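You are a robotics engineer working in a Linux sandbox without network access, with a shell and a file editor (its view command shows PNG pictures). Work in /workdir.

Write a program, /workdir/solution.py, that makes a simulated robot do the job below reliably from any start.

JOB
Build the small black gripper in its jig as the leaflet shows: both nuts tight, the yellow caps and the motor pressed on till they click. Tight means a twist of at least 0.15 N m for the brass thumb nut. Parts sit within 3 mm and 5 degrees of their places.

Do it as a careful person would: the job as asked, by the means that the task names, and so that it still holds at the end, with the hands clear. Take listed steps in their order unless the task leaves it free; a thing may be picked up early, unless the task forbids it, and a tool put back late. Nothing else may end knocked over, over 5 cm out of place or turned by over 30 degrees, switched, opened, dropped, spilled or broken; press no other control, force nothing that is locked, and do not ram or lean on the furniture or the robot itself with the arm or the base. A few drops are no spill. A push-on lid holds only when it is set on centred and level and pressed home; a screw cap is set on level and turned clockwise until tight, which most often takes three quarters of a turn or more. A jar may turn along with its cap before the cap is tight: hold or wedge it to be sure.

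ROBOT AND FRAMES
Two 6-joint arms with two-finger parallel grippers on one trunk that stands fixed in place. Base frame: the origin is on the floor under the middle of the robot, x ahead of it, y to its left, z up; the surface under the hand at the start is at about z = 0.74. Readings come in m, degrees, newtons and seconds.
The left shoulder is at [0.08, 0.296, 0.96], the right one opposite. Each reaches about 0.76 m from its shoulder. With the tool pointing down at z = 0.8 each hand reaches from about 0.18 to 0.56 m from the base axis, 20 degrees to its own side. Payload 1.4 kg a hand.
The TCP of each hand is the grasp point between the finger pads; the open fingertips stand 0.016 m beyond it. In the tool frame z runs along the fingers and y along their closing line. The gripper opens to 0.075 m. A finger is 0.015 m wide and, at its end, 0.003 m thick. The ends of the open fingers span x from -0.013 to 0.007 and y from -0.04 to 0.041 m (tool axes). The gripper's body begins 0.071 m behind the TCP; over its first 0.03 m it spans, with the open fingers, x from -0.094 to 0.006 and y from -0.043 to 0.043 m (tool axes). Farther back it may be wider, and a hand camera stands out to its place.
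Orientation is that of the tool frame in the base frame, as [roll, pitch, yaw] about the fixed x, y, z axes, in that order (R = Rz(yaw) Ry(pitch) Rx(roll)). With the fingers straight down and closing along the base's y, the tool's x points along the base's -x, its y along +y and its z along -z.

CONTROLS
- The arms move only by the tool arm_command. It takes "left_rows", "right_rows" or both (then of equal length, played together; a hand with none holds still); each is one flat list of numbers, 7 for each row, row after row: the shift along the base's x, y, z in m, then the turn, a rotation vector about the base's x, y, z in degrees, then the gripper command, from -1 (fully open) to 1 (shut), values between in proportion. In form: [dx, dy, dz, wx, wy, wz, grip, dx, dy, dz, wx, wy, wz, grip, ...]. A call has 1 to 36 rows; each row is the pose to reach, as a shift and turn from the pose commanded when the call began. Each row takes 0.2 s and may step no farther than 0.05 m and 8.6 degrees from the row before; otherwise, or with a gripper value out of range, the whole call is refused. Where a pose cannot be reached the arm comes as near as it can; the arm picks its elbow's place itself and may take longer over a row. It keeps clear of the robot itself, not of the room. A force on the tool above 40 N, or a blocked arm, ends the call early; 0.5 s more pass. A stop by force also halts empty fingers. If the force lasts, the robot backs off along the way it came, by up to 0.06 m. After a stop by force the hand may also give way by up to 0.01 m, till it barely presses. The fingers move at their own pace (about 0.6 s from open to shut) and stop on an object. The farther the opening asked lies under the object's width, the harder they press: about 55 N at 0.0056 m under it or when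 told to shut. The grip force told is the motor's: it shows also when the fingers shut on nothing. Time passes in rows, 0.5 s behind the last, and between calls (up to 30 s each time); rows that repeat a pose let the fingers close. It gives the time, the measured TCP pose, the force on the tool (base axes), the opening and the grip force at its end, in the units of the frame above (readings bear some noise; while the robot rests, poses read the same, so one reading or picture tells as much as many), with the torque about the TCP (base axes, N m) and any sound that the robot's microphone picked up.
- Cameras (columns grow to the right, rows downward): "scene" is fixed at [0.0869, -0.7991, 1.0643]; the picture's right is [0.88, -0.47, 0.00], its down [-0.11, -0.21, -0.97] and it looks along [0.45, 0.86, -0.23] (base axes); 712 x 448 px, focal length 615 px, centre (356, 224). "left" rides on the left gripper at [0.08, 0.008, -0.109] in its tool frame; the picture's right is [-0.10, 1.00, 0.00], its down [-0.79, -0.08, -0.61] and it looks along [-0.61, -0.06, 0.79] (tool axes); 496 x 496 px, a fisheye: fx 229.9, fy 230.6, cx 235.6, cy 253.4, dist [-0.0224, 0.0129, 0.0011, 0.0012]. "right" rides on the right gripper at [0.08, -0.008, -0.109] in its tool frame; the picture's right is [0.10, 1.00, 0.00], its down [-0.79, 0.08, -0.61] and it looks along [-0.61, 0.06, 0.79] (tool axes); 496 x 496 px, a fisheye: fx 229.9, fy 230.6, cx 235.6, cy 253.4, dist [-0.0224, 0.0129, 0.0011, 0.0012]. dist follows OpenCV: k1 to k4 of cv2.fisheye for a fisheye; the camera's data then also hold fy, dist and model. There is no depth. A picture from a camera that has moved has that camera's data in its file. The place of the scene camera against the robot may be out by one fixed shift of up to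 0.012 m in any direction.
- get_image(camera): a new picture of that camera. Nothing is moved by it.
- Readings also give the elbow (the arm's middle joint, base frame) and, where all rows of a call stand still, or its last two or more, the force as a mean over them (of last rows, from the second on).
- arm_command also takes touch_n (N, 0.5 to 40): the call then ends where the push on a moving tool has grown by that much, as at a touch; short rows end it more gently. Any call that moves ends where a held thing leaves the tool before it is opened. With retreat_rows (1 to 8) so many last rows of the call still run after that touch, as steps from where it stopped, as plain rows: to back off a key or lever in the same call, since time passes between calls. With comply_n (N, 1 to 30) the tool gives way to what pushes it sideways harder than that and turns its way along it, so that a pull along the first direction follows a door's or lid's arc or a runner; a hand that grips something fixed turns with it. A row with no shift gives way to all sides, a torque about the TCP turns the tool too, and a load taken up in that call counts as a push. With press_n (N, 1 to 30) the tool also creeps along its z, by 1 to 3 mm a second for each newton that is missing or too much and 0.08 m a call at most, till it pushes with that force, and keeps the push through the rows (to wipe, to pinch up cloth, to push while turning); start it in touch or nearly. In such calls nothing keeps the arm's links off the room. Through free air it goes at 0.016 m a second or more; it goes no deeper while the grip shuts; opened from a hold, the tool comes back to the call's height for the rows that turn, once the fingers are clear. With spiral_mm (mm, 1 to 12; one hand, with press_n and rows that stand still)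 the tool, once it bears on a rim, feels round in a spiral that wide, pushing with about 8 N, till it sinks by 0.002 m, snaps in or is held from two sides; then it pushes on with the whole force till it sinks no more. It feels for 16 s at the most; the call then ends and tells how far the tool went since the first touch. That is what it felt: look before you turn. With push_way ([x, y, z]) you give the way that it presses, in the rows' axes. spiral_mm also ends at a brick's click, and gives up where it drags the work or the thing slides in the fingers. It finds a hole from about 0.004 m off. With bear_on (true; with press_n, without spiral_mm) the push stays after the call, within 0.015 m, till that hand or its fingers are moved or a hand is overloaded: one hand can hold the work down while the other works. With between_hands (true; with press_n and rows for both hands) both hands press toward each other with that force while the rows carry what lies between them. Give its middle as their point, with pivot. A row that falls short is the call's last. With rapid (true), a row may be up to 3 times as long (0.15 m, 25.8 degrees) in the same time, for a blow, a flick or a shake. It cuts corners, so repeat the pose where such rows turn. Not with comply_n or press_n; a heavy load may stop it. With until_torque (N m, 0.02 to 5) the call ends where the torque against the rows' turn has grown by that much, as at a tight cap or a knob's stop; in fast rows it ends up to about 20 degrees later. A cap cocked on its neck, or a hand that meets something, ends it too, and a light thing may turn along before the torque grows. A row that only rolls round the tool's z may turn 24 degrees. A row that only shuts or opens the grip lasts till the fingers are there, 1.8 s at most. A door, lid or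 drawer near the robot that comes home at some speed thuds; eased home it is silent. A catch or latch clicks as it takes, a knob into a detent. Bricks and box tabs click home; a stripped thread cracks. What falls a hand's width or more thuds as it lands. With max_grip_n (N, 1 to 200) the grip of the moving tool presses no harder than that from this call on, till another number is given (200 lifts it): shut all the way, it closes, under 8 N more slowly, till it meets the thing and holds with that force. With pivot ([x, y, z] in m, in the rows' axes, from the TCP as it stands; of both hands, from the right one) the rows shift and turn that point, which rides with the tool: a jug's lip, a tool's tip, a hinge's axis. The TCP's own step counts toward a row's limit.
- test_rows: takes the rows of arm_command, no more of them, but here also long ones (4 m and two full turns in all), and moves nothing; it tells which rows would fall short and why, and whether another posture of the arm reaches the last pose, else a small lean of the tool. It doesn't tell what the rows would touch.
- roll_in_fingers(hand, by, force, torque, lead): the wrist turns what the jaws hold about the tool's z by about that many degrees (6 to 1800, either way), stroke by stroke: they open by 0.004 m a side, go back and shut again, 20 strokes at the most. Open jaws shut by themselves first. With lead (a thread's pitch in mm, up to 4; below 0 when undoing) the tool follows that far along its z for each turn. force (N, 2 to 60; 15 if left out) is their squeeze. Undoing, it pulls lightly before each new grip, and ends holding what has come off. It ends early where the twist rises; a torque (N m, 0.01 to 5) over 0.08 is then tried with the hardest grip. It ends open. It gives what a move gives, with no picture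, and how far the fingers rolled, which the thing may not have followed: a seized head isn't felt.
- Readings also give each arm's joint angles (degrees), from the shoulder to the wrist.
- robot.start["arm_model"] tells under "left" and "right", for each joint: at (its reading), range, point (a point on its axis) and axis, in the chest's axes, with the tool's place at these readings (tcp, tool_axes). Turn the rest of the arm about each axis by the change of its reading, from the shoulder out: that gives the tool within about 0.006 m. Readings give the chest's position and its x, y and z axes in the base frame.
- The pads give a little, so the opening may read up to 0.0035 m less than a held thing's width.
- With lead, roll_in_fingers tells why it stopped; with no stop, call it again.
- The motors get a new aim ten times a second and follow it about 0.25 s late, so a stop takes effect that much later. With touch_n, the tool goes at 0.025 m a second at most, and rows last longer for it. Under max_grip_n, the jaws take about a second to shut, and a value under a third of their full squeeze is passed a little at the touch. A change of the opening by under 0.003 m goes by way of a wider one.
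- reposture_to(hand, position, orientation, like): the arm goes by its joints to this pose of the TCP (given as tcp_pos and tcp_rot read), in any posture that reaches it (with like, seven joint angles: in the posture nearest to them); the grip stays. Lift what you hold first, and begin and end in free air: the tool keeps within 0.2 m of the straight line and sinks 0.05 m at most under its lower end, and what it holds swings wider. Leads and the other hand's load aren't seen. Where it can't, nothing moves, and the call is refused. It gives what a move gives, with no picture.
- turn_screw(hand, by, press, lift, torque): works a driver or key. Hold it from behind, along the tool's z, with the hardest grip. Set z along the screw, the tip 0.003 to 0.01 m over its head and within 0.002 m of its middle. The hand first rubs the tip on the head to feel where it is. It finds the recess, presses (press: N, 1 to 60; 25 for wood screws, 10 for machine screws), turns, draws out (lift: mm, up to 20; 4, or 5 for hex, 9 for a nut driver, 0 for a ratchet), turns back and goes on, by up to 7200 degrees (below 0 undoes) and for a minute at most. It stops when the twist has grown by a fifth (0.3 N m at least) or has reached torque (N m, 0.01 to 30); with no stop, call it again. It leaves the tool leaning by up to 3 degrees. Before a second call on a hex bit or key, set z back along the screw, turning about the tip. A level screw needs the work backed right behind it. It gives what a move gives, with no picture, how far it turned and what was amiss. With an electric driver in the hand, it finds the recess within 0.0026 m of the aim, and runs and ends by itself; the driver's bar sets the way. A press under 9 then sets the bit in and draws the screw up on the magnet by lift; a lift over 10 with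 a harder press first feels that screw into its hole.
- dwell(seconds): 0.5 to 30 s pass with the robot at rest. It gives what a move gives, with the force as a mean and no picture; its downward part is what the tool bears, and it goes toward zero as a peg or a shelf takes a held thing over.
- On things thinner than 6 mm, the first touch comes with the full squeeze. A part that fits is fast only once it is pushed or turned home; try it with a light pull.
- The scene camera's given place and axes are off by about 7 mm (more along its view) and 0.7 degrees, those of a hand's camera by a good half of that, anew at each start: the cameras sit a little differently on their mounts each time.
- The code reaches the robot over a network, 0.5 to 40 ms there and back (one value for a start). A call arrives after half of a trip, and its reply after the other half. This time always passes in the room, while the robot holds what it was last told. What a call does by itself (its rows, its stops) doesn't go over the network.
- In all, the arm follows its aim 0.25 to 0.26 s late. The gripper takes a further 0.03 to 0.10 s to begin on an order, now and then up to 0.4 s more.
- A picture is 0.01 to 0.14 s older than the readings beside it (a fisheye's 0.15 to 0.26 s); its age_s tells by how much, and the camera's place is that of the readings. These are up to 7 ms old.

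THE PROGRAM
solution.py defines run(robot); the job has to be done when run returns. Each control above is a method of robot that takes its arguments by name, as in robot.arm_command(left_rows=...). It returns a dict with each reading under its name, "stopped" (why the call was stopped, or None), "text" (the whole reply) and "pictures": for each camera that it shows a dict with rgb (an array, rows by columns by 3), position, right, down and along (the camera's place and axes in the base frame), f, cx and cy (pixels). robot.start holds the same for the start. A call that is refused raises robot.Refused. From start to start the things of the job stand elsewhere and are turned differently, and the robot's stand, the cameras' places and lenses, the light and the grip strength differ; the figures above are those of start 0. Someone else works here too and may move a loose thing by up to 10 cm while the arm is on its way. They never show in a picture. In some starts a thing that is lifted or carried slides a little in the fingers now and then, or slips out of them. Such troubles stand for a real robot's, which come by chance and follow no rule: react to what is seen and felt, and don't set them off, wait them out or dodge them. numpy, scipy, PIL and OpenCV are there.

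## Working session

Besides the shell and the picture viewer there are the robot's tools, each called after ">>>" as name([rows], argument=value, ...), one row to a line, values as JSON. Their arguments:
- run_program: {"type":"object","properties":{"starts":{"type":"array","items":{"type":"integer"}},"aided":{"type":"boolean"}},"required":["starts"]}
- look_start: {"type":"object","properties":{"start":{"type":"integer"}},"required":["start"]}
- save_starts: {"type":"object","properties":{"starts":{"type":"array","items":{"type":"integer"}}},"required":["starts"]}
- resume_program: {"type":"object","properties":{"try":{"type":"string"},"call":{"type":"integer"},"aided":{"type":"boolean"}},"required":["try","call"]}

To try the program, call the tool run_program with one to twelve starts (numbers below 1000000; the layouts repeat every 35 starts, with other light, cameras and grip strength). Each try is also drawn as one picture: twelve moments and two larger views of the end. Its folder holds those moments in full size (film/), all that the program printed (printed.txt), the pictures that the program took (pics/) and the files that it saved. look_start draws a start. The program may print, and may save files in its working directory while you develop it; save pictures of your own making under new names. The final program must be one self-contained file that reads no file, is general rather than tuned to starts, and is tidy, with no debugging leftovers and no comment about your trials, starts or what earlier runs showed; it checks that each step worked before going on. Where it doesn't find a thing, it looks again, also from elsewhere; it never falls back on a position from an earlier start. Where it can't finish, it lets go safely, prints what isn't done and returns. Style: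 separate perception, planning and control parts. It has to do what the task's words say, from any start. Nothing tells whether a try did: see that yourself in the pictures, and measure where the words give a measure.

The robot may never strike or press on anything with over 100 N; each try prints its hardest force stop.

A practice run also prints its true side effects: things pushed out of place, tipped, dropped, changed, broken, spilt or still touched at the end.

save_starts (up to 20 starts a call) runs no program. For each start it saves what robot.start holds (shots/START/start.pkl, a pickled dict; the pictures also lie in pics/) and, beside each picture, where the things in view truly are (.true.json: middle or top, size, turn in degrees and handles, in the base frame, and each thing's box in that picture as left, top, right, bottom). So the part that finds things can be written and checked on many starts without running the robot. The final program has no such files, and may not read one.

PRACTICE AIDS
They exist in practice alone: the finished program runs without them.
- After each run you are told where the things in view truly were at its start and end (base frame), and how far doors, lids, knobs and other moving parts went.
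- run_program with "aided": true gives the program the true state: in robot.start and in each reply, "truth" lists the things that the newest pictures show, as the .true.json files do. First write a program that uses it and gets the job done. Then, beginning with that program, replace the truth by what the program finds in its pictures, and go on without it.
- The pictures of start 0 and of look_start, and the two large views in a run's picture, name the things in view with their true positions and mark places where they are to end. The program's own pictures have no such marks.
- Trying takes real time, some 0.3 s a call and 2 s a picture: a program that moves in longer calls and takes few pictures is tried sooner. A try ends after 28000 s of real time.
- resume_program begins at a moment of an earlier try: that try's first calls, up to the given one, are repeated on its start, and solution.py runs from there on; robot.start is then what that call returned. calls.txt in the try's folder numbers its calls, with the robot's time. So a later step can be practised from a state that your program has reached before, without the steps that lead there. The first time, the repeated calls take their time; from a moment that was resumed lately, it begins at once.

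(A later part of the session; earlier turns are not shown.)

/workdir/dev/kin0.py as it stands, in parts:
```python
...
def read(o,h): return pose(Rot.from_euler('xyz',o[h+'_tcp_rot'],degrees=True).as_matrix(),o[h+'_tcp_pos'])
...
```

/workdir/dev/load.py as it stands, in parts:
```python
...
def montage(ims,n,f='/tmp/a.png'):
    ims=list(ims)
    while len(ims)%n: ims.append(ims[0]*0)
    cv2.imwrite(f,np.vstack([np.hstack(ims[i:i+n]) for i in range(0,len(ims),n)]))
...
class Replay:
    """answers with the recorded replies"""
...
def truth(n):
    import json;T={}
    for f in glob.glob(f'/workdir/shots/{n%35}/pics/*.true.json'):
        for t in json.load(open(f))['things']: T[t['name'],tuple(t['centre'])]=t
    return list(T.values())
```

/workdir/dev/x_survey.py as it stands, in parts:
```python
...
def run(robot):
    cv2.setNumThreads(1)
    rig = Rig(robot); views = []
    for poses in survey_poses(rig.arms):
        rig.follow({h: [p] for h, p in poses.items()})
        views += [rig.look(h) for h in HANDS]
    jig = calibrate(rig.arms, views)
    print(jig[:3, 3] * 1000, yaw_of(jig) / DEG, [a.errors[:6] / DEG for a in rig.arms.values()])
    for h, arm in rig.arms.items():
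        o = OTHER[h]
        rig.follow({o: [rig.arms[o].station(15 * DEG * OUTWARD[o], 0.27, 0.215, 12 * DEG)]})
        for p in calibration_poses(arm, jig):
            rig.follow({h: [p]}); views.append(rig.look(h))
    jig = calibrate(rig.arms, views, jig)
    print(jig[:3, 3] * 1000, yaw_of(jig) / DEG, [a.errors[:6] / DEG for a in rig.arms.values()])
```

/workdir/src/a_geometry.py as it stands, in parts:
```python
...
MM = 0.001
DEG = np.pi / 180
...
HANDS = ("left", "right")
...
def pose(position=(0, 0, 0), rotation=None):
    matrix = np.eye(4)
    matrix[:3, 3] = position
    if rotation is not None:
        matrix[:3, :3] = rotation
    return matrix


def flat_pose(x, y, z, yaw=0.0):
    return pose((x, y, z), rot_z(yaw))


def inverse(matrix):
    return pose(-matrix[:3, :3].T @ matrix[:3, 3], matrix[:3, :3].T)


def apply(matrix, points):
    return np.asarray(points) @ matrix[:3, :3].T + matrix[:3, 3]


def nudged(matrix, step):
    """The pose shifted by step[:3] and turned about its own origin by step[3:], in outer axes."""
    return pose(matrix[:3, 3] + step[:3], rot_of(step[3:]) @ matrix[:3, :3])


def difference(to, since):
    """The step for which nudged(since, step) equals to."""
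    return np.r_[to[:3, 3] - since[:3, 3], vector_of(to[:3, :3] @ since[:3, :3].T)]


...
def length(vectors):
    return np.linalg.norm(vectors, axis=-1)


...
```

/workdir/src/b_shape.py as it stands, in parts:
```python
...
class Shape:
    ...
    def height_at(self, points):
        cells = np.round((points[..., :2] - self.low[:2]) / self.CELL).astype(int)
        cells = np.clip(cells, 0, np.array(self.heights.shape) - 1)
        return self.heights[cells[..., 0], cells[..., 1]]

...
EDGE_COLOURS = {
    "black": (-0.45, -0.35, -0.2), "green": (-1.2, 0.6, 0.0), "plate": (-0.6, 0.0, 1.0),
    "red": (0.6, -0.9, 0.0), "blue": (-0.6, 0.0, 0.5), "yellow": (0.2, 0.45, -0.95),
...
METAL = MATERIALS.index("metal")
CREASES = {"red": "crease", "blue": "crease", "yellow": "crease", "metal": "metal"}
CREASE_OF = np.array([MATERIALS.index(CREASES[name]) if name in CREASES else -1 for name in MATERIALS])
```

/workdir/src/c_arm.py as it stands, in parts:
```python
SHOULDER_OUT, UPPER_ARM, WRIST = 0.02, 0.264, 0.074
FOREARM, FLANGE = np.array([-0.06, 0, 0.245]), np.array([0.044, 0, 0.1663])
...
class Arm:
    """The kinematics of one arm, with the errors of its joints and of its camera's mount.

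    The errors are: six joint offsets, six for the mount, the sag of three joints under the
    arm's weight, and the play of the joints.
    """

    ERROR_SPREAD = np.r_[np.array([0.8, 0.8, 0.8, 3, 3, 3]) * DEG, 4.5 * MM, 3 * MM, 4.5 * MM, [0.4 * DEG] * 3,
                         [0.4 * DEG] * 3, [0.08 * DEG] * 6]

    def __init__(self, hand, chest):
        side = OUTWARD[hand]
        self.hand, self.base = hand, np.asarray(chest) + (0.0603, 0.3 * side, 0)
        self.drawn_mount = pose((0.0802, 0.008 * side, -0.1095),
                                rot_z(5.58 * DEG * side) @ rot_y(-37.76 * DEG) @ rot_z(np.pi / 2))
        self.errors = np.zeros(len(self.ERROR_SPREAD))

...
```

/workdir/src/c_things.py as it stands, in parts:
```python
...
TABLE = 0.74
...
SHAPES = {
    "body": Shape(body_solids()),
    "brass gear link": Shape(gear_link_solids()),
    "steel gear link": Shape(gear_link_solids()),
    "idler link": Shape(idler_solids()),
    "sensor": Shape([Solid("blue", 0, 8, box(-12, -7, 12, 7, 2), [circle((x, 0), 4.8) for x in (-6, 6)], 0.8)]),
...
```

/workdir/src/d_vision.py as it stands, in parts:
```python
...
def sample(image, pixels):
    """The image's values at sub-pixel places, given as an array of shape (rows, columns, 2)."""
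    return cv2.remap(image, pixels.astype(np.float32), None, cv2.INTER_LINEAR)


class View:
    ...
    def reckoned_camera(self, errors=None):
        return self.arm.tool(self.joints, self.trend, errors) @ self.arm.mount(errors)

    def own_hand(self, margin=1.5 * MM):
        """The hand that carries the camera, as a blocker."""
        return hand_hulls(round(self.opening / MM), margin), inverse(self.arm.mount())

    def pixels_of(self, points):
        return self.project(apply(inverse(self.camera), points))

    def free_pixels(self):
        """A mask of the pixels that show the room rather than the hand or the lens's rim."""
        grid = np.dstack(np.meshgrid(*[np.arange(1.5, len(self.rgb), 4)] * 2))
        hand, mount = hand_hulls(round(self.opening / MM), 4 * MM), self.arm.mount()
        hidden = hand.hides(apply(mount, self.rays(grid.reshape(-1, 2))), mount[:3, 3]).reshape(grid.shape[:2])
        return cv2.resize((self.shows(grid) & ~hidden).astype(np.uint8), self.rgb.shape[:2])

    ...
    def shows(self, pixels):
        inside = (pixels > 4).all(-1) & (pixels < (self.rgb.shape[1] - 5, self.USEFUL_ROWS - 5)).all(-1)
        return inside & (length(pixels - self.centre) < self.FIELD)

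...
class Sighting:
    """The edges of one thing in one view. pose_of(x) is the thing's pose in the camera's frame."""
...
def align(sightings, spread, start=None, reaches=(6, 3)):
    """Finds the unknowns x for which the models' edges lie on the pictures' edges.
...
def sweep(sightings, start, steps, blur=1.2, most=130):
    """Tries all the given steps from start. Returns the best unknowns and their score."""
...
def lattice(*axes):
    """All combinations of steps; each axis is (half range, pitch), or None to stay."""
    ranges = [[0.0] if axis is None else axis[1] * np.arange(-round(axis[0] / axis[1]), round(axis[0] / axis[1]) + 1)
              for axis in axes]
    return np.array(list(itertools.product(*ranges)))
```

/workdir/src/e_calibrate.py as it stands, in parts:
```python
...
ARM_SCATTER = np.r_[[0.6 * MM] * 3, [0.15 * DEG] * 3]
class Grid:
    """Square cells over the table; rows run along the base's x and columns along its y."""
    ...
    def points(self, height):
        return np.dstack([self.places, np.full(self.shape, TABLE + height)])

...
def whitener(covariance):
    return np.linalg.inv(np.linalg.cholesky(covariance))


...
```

View /tmp/a.png

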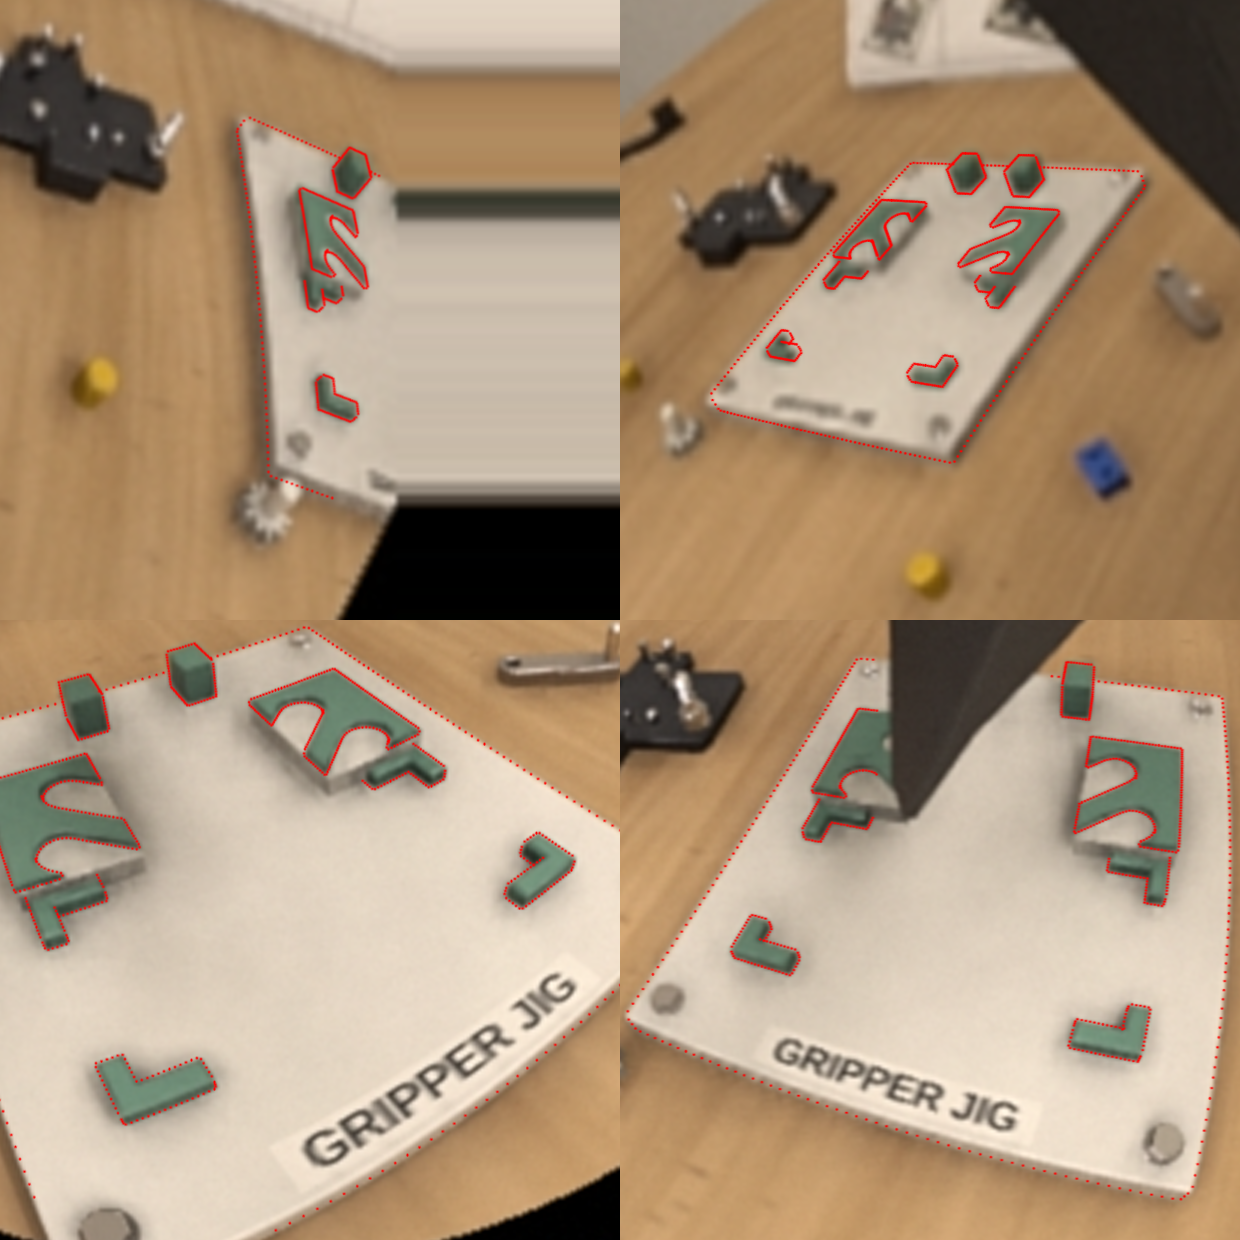

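```bash
cd /workdir && sed -i 's/"plate": (-0.6, 0.0, 1.0)/"plate": (-0.95, 0.0, 1.0)/; s/^CREASES = {"red"/CREASES = {"plate": "crease", "red"/' src/b_shape.py && sed -i 's/\[0.4 \* DEG\] \* 3, \[0.08/[0.8 * DEG] * 3, [0.08/' src/c_arm.py && cat > dev/t_cal.py <<'E'
exec(open('/workdir/dev/load.py').read());exec(open('/workdir/dev/x_survey.py').read().replace("    print(jig","    pass#")+"\n    return rig.arms,views,jig\n")
_f=fit_arm_errors
def fit_arm_errors(arms,mounts,ms,jig):
    global MS;j=_f(arms,mounts,ms,jig);MS=(mounts,ms);print(len(ms),end=' ');return j
RES=[];ER=[]
for n in (0,36,37,41,42,43,47,48,50,51,52,54):
    arms,views,jig=run(Replay(f'008_start{n}'));pickle.dump((arms,views,jig,MS),open(f'/tmp/sv{n}.pkl','wb'))
    R=np.array([difference(v.reckoned_camera()@s,jig)/U for v,s,i in MS[1]]);print(n,R[:-12].std(0),R[-12:].std(0));RES.append(R[-12:])
    ER+=[a.errors/np.r_[[DEG]*6,U,[DEG]*9] for a in arms.values()]
print(np.mean(ER,0),np.std(ER,0),sep='\n');print(np.mean(RES,0).T)
E
python dev/t_cal.py
```

```text
7 8 20 0 [0.51 1.72 2.38 0.3  0.21 0.13] [0.66 0.37 0.66 0.2  0.14 0.08]
7 8 20 36 [0.81 1.9  1.25 0.22 0.17 0.11] [0.74 0.42 0.36 0.16 0.23 0.11]
5 9 21 37 [1.94 3.43 2.18 0.46 0.6  0.3 ] [1.29 0.62 0.75 0.14 0.27 0.13]
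5 8 20 41 [2.46 2.12 1.34 0.24 0.68 0.32] [0.59 0.49 0.96 0.22 0.21 0.08]
6 9 21 42 [1.07 2.14 1.9  0.32 0.25 0.12] [0.88 0.37 0.92 0.2  0.11 0.11]
6 9 21 43 [0.64 1.71 2.25 0.33 0.21 0.11] [0.51 0.43 0.51 0.18 0.16 0.11]
5 8 20 47 [1.04 2.2  2.   0.27 0.41 0.23] [0.6  0.64 0.49 0.23 0.22 0.13]
7 8 20 48 [0.61 1.94 2.18 0.37 0.16 0.12] [2.89 1.92 4.   0.44 0.63 0.12]
6 8 20 50 [0.97 1.64 1.64 0.4  0.34 0.16] [0.38 0.39 0.38 0.18 0.11 0.11]
6 8 20 51 [0.77 2.08 1.93 0.21 0.28 0.18] [0.65 0.47 1.25 0.2  0.24 0.12]
5 8 20 52 [0.84 1.38 1.3  0.24 0.24 0.08] [0.35 0.29 0.51 0.17 0.14 0.09]
6 9 21 54 [1.64 3.36 1.59 0.31 0.28 0.22] [0.58 0.58 0.48 0.2  0.14 0.07]
[-0.15 -0.03  0.27  0.14 -0.19  0.27 -0.12  0.19  0.3  -0.11 -0.01 -0.05  0.71  0.14  0.6   0.1   0.03  0.01  0.03  0.02 -0.02]
[1.1  0.28 0.39 1.8  1.16 1.93 3.88 1.9  3.15 0.22 0.21 0.22 0.14 0.19 0.27 0.02 0.02 0.02 0.04 0.04 0.02]
[[-0.29  0.27 -0.5   0.09 -0.45  0.01 -0.45  0.15 -0.51 -0.02 -0.66  0.32]
 [-0.18 -0.27 -0.03 -0.19 -0.33 -0.29  0.02  0.53  0.1  -0.16  0.68  0.18]
 [ 0.53  0.32  0.52  0.43  0.29  0.14  0.37  0.47  0.07 -0.02  1.44  0.1 ]
 [-0.06  0.01 -0.26 -0.01 -0.22 -0.01 -0.16 -0.11  0.28 -0.18  0.21  0.04]
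 [ 0.44  0.32  0.49  0.48  0.24  0.39  0.45  0.33  0.58  0.53  0.18  0.35]
 [ 0.01 -0.02 -0.1  -0.03 -0.04  0.06 -0.05  0.06  0.11 -0.12  0.   -0.04]]
```

```bash
cd /workdir && cat > /tmp/t.py <<'E'
exec(open('/workdir/dev/load.py').read())
g=Grid((0.1,-0.7),(0.92,0.7),2*MM);ims=[]
for n in (36,48,50,51,52,54):
    arms,views,jig,_=pickle.load(open(f'/tmp/sv{n}.pkl','rb'));acc=0;W=1e-9
    for v in views[:12]:
        P=g.points(0.004);px=v.pixels_of(P);ok=sample(v.free_pixels(),px)>0;c=sample(v.rgb,px).astype(float)
        d=v.camera[:3,3]-P;w=ok*(d[...,2]/length(d)**2)**8
        acc=acc+w[...,None]*c;W=W+w[...,None]
    im=(acc/W).astype('u1')[::-1,::-1,::-1].copy();ims.append(im)
montage(ims,2)
E
python /tmp/t.py
```

```text
(no output)
```

View /tmp/a.png

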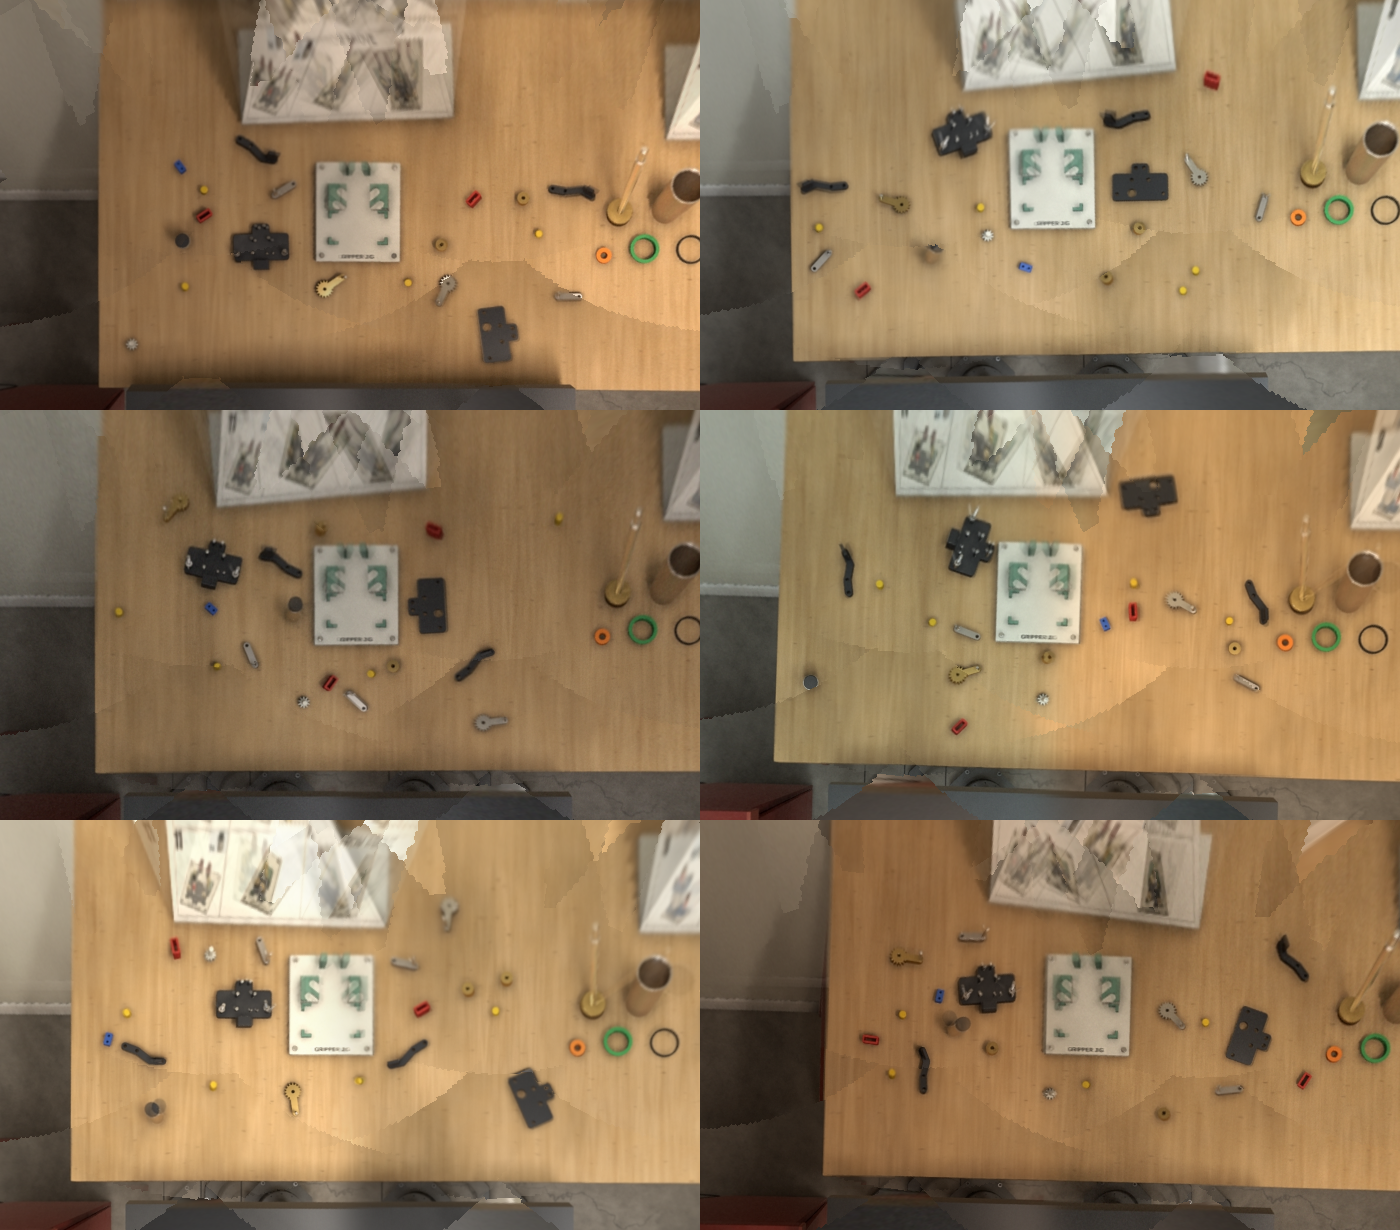

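```bash
cd /workdir && cat >> dev/load.py <<'E'
NAMES={'gripper body':'body','left gripper finger':'left finger','right gripper finger':'right finger','finger pad':'pad','drive pinion':'pinion','gear sensor':'sensor','gripper cover':'cover','pin cap':'cap','brass thumb nut':'nut','gripper motor':'motor'}
def true_parts(n):
    out=[]
    for t in truth(n):
        k=NAMES.get(t['name'],t['name'])
        if k in SHAPES: out.append((k,flat_pose(*t['centre'][:2],TABLE,t['yaw']*DEG)@pose(-SHAPES[k].middle*[1,1,0])))
    return out
E
cat > /tmp/t.py <<'E'
exec(open('/workdir/dev/load.py').read())
C={}
for n in (0,36,37,41,42,43,47,48,50,51,52,54):
    arms,views,jig,_=pickle.load(open(f'/tmp/sv{n}.pkl','rb'));R=[]
    for k,P in true_parts(n):
        S=SHAPES[k];c=apply(P,S.middle);V=sorted([v for v in views[:12] if v.shows(v.pixels_of(c)) and v.free_pixels()[tuple(v.pixels_of(c).astype(int)[::-1])]],key=lambda v:length(v.camera[:3,3]-c))[:5]
        sg=[Sighting(v,S,lambda x,v=v:inverse(v.camera)@nudged(P,x),[v.own_hand()]) for v in V]
        x,sc=sweep(sg,np.zeros(6),lattice((.012,.002),(.012,.002),(.006,.003),None,None,None))
        x,_=align(sg,[.01,.01,.01,1e-5,1e-5,.02],x,(4,3))
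        if k in('cap','pad','sensor','cover','body') and np.mean([s.support for s in sg])>0.5: R.append(np.r_[c[:2],x[:3]*1000])
        g=Grid(S.low[:2],S.high[:2],MM);pts=g.points(0);pts[...,2]=S.height_at(pts);m=cv2.erode((pts[...,2]>0).astype('u1'),np.ones((3,3)))>0
        for v in V[:3]:
            px=v.pixels_of(apply(nudged(P,x),pts));f=np.log(sample(v.rgb,px)[m]+12.)
            w=np.median(np.log(sample(v.rgb,v.pixels_of(Grid(c[:2]-.07,c[:2]+.07,.005).points(0)))+12.).reshape(-1,3),0);f=np.median(f,0)-w
            C.setdefault(k,[]).append((f[1],f[0]-f[1],f[2]-f[1]));C.setdefault('wood',[]).append((w[1],w[0]-w[1],w[2]-w[1]))
    R=np.array(R);A=np.c_[np.ones(len(R)),R[:,:2]-jig[:2,3]];co=np.linalg.lstsq(A,R[:,4],rcond=None)[0]
    print(n,len(R),R[:,2:].mean(0),R[:,2:].std(0),'z at jig %.1f slope deg %s'%(co[0],co[1:]*MM/DEG))
for k,v in C.items(): print('%16s'%k,*[np.percentile(np.array(v)[:,i],[5,25,50,75,95]) for i in range(3)])
E
python /tmp/t.py
```

```text
0 1 [-2.33  0.07 -0.13] [0. 0. 0.] z at jig -0.1 slope deg [-0. -0.]
36 2 [-4.38 -1.96 -2.13] [0.32 0.08 0.9 ] z at jig -0.1 slope deg [-0.45 -0.45]
37 5 [-12.23  -0.97  -1.65] [1.5  2.04 1.82] z at jig -4.5 slope deg [-1.04  0.01]
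41 4 [-6.34  0.63 -4.84] [1.52 1.48 2.1 ] z at jig -5.1 slope deg [0.93 0.2 ]
42 4 [ 4.92  6.05 -0.11] [8.07 1.82 1.22] z at jig -1.8 slope deg [-0.73  0.08]
43 6 [ 3.14  1.78 -1.98] [1.03 0.89 2.29] z at jig -2.5 slope deg [-1.31 -0.09]
47 2 [-6.41  2.62 -4.67] [2.41 0.6  1.31] z at jig -4.1 slope deg [-0.01  0.35]
48 1 [13.87  9.17 -1.52] [0. 0. 0.] z at jig -1.5 slope deg [-0.    0.02]
50 3 [-0.44  2.44 -4.62] [2.1  1.54 0.95] z at jig -3.7 slope deg [-0.67  0.01]
51 5 [  7.88 -12.31  -2.12] [5.44 4.13 2.29] z at jig -1.6 slope deg [-0.86 -0.37]
52 4 [ 0.14  2.04 -1.62] [0.72 0.94 0.78] z at jig -1.3 slope deg [-0.64 -0.  ]
54 4 [ -4.55 -10.63  -1.32] [8.42 1.87 2.48] z at jig -4.7 slope deg [-2.89  0.23]
            body [-0.77 -0.74 -0.7  -0.62 -0.26] [-0.19 -0.18 -0.17 -0.15 -0.07] [0.12 0.27 0.29 0.3  0.31]
            wood [4.64 4.79 4.91 5.02 5.18] [0.14 0.19 0.22 0.24 0.28] [-0.41 -0.38 -0.36 -0.32 -0.27]
 brass gear link [-0.34 -0.15 -0.09 -0.06 -0.02] [-0.03 -0.01 -0.    0.01  0.03] [-0.18 -0.17 -0.16 -0.14 -0.12]
      idler link [-0.12 -0.07 -0.05  0.    0.22] [-0.15 -0.13 -0.12 -0.11 -0.1 ] [0.17 0.2  0.21 0.23 0.26]
     left finger [-0.91 -0.85 -0.83 -0.81 -0.75] [-0.19 -0.17 -0.16 -0.15 -0.09] [0.18 0.26 0.27 0.29 0.31]
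             pad [-0.83 -0.72 -0.65 -0.56 -0.34] [0.28 0.48 0.57 0.62 0.67] [0.04 0.1  0.13 0.17 0.19]
 steel gear link [-0.04 -0.01  0.03  0.08  0.21] [-0.14 -0.13 -0.13 -0.12 -0.1 ] [0.17 0.18 0.19 0.2  0.23]
    right finger [-0.94 -0.88 -0.86 -0.83 -0.76] [-0.18 -0.17 -0.16 -0.15 -0.13] [0.23 0.26 0.28 0.29 0.31]
          pinion [0.03 0.08 0.17 0.23 0.28] [-0.17 -0.15 -0.14 -0.11 -0.06] [0.14 0.19 0.21 0.23 0.24]
          sensor [-0.47 -0.43 -0.42 -0.36 -0.3 ] [-0.51 -0.49 -0.47 -0.43 -0.27] [0.61 0.72 0.77 0.79 0.81]
           cover [-0.81 -0.78 -0.76 -0.69 -0.08] [-0.19 -0.19 -0.18 -0.17 -0.02] [0.03 0.29 0.31 0.32 0.33]
             cap [0.13 0.16 0.19 0.21 0.25] [-0.03 -0.02 -0.01 -0.01  0.  ] [-0.75 -0.7  -0.65 -0.58 -0.38]
             nut [-0.3  -0.23 -0.14 -0.06  0.04] [-0.02 -0.01  0.    0.01  0.02] [-0.17 -0.15 -0.14 -0.13 -0.07]
```

```bash
cd /workdir && ls runs/008_start36 runs/008_start36/pics | head -20; cat > /tmp/t.py <<'E'
exec(open('/workdir/dev/load.py').read())
from scipy.optimize import least_squares
N=(0,36,42,43,47,50,52,54)
for name,free in (('none',[]),('tilt',[0,1]),('scale',[2]),('tilt+scale',[0,1,2]),('links',[3,4,5,6]),('all',list(range(7)))):
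  out=[];cost=[];sag=[];RR=[]
  for n in N:
    arms,views,jig,(mounts,ms)=pickle.load(open(f'/tmp/sv{n}.pkl','rb'))
    W=[]
    for v,s,i in ms:
        f=lambda sh:difference(inverse(s)@inverse(nudged(v.reckoned_camera(),sh))@jig,np.eye(4));S=np.array([f(e)-f(0*e) for e in np.diag(ARM_SCATTER)]).T;W.append(whitener(8*np.linalg.inv(i)+S@S.T))
    sig=np.full(7,1e-7);sig[free]=np.array([2*DEG,2*DEG,0.02,.005,.005,.005,.005])[free];sp=np.r_[.05,.05,.1,sig,Arm.ERROR_SPREAD,Arm.ERROR_SPREAD]
    def res(u,raw=False):
        global UPPER_ARM,FOREARM,WRIST,FLANGE
        x=u*sp;J=nudged(jig,np.r_[x[:2],0,x[3:5],x[2]]);E={'left':x[10:31],'right':x[31:]}
        UPPER_ARM=.264+x[6];FOREARM=np.array([-.06,0,.245+x[7]]);FLANGE=np.array([.044+x[8],0,.1663+x[9]])
        r=[difference(inverse(pose(s[:3,3]*(1+x[5]),s[:3,:3]))@inverse(v.reckoned_camera(E[v.arm.hand]))@J,np.eye(4)) for v,s,i in ms]
        if raw: return np.array(r[-12:])/U
        return np.concatenate([w@q for w,q in zip(W,r)]+[u]+[whitener(mounts[h][1])@(E[h][6:12]-mounts[h][0]) for h in HANDS])
    s=least_squares(res,np.r_[np.zeros(10),arms['left'].errors,arms['right'].errors]/sp,max_nfev=3);x=s.x*sp;RR+=list(res(s.x,True));res(0*s.x)
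    out.append(x[3:10]/[DEG,DEG,.01,MM,MM,MM,MM]);cost.append(2*s.cost);sag+=[x[22:25]/DEG,x[43:46]/DEG]
  print(name,np.mean(cost).round(),np.mean(out,0),np.std(out,0),'sag',np.mean(sag,0),'rms',np.sqrt(np.mean(np.square(RR),0)))
E
python /tmp/t.py
```

```text
runs/008_start36:
calls.pkl
calls.txt
film
film.png
pics
printed.txt
solution.py

runs/008_start36/pics:
000_left.json
000_left.png
000_right.json
000_right.png
000_scene.json
000_scene.png
002_left.json
002_left.png
003_right.json
003_right.png
none 89.0 [-0.  0.  0. -0. -0.  0. -0.] [0. 0. 0. 0. 0. 0. 0.] sag [0.74 0.1  0.59] rms [0.46 0.62 0.72 0.45 0.21 0.1 ]
tilt 53.0 [-0.    0.93  0.   -0.   -0.   -0.   -0.  ] [0.19 0.18 0.   0.   0.   0.   0.  ] sag [ 0.78 -0.01  0.71] rms [0.36 0.45 0.57 0.18 0.2  0.09]
scale 81.0 [-0.    0.    0.79 -0.   -0.    0.   -0.  ] [0.   0.   0.14 0.   0.   0.   0.  ] sag [0.75 0.1  0.53] rms [0.42 0.58 0.67 0.39 0.22 0.11]
tilt+scale 49.0 [-0.01  0.88  0.56 -0.   -0.    0.   -0.  ] [0.19 0.18 0.11 0.   0.   0.   0.  ] sag [ 0.79 -0.    0.65] rms [0.34 0.45 0.54 0.16 0.19 0.1 ]
links 70.0 [-0.    0.    0.   -1.79 -3.95 -0.06 -1.17] [0.   0.   0.   0.92 0.97 0.23 0.46] sag [0.39 0.33 0.59] rms [0.43 0.53 0.65 0.35 0.25 0.13]
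all 39.0 [ 0.01  0.91  0.32 -1.27 -1.75 -0.68 -2.95] [0.17 0.21 0.16 0.89 0.55 0.34 0.63] sag [0.48 0.15 0.37] rms [0.33 0.39 0.52 0.16 0.16 0.08]
```

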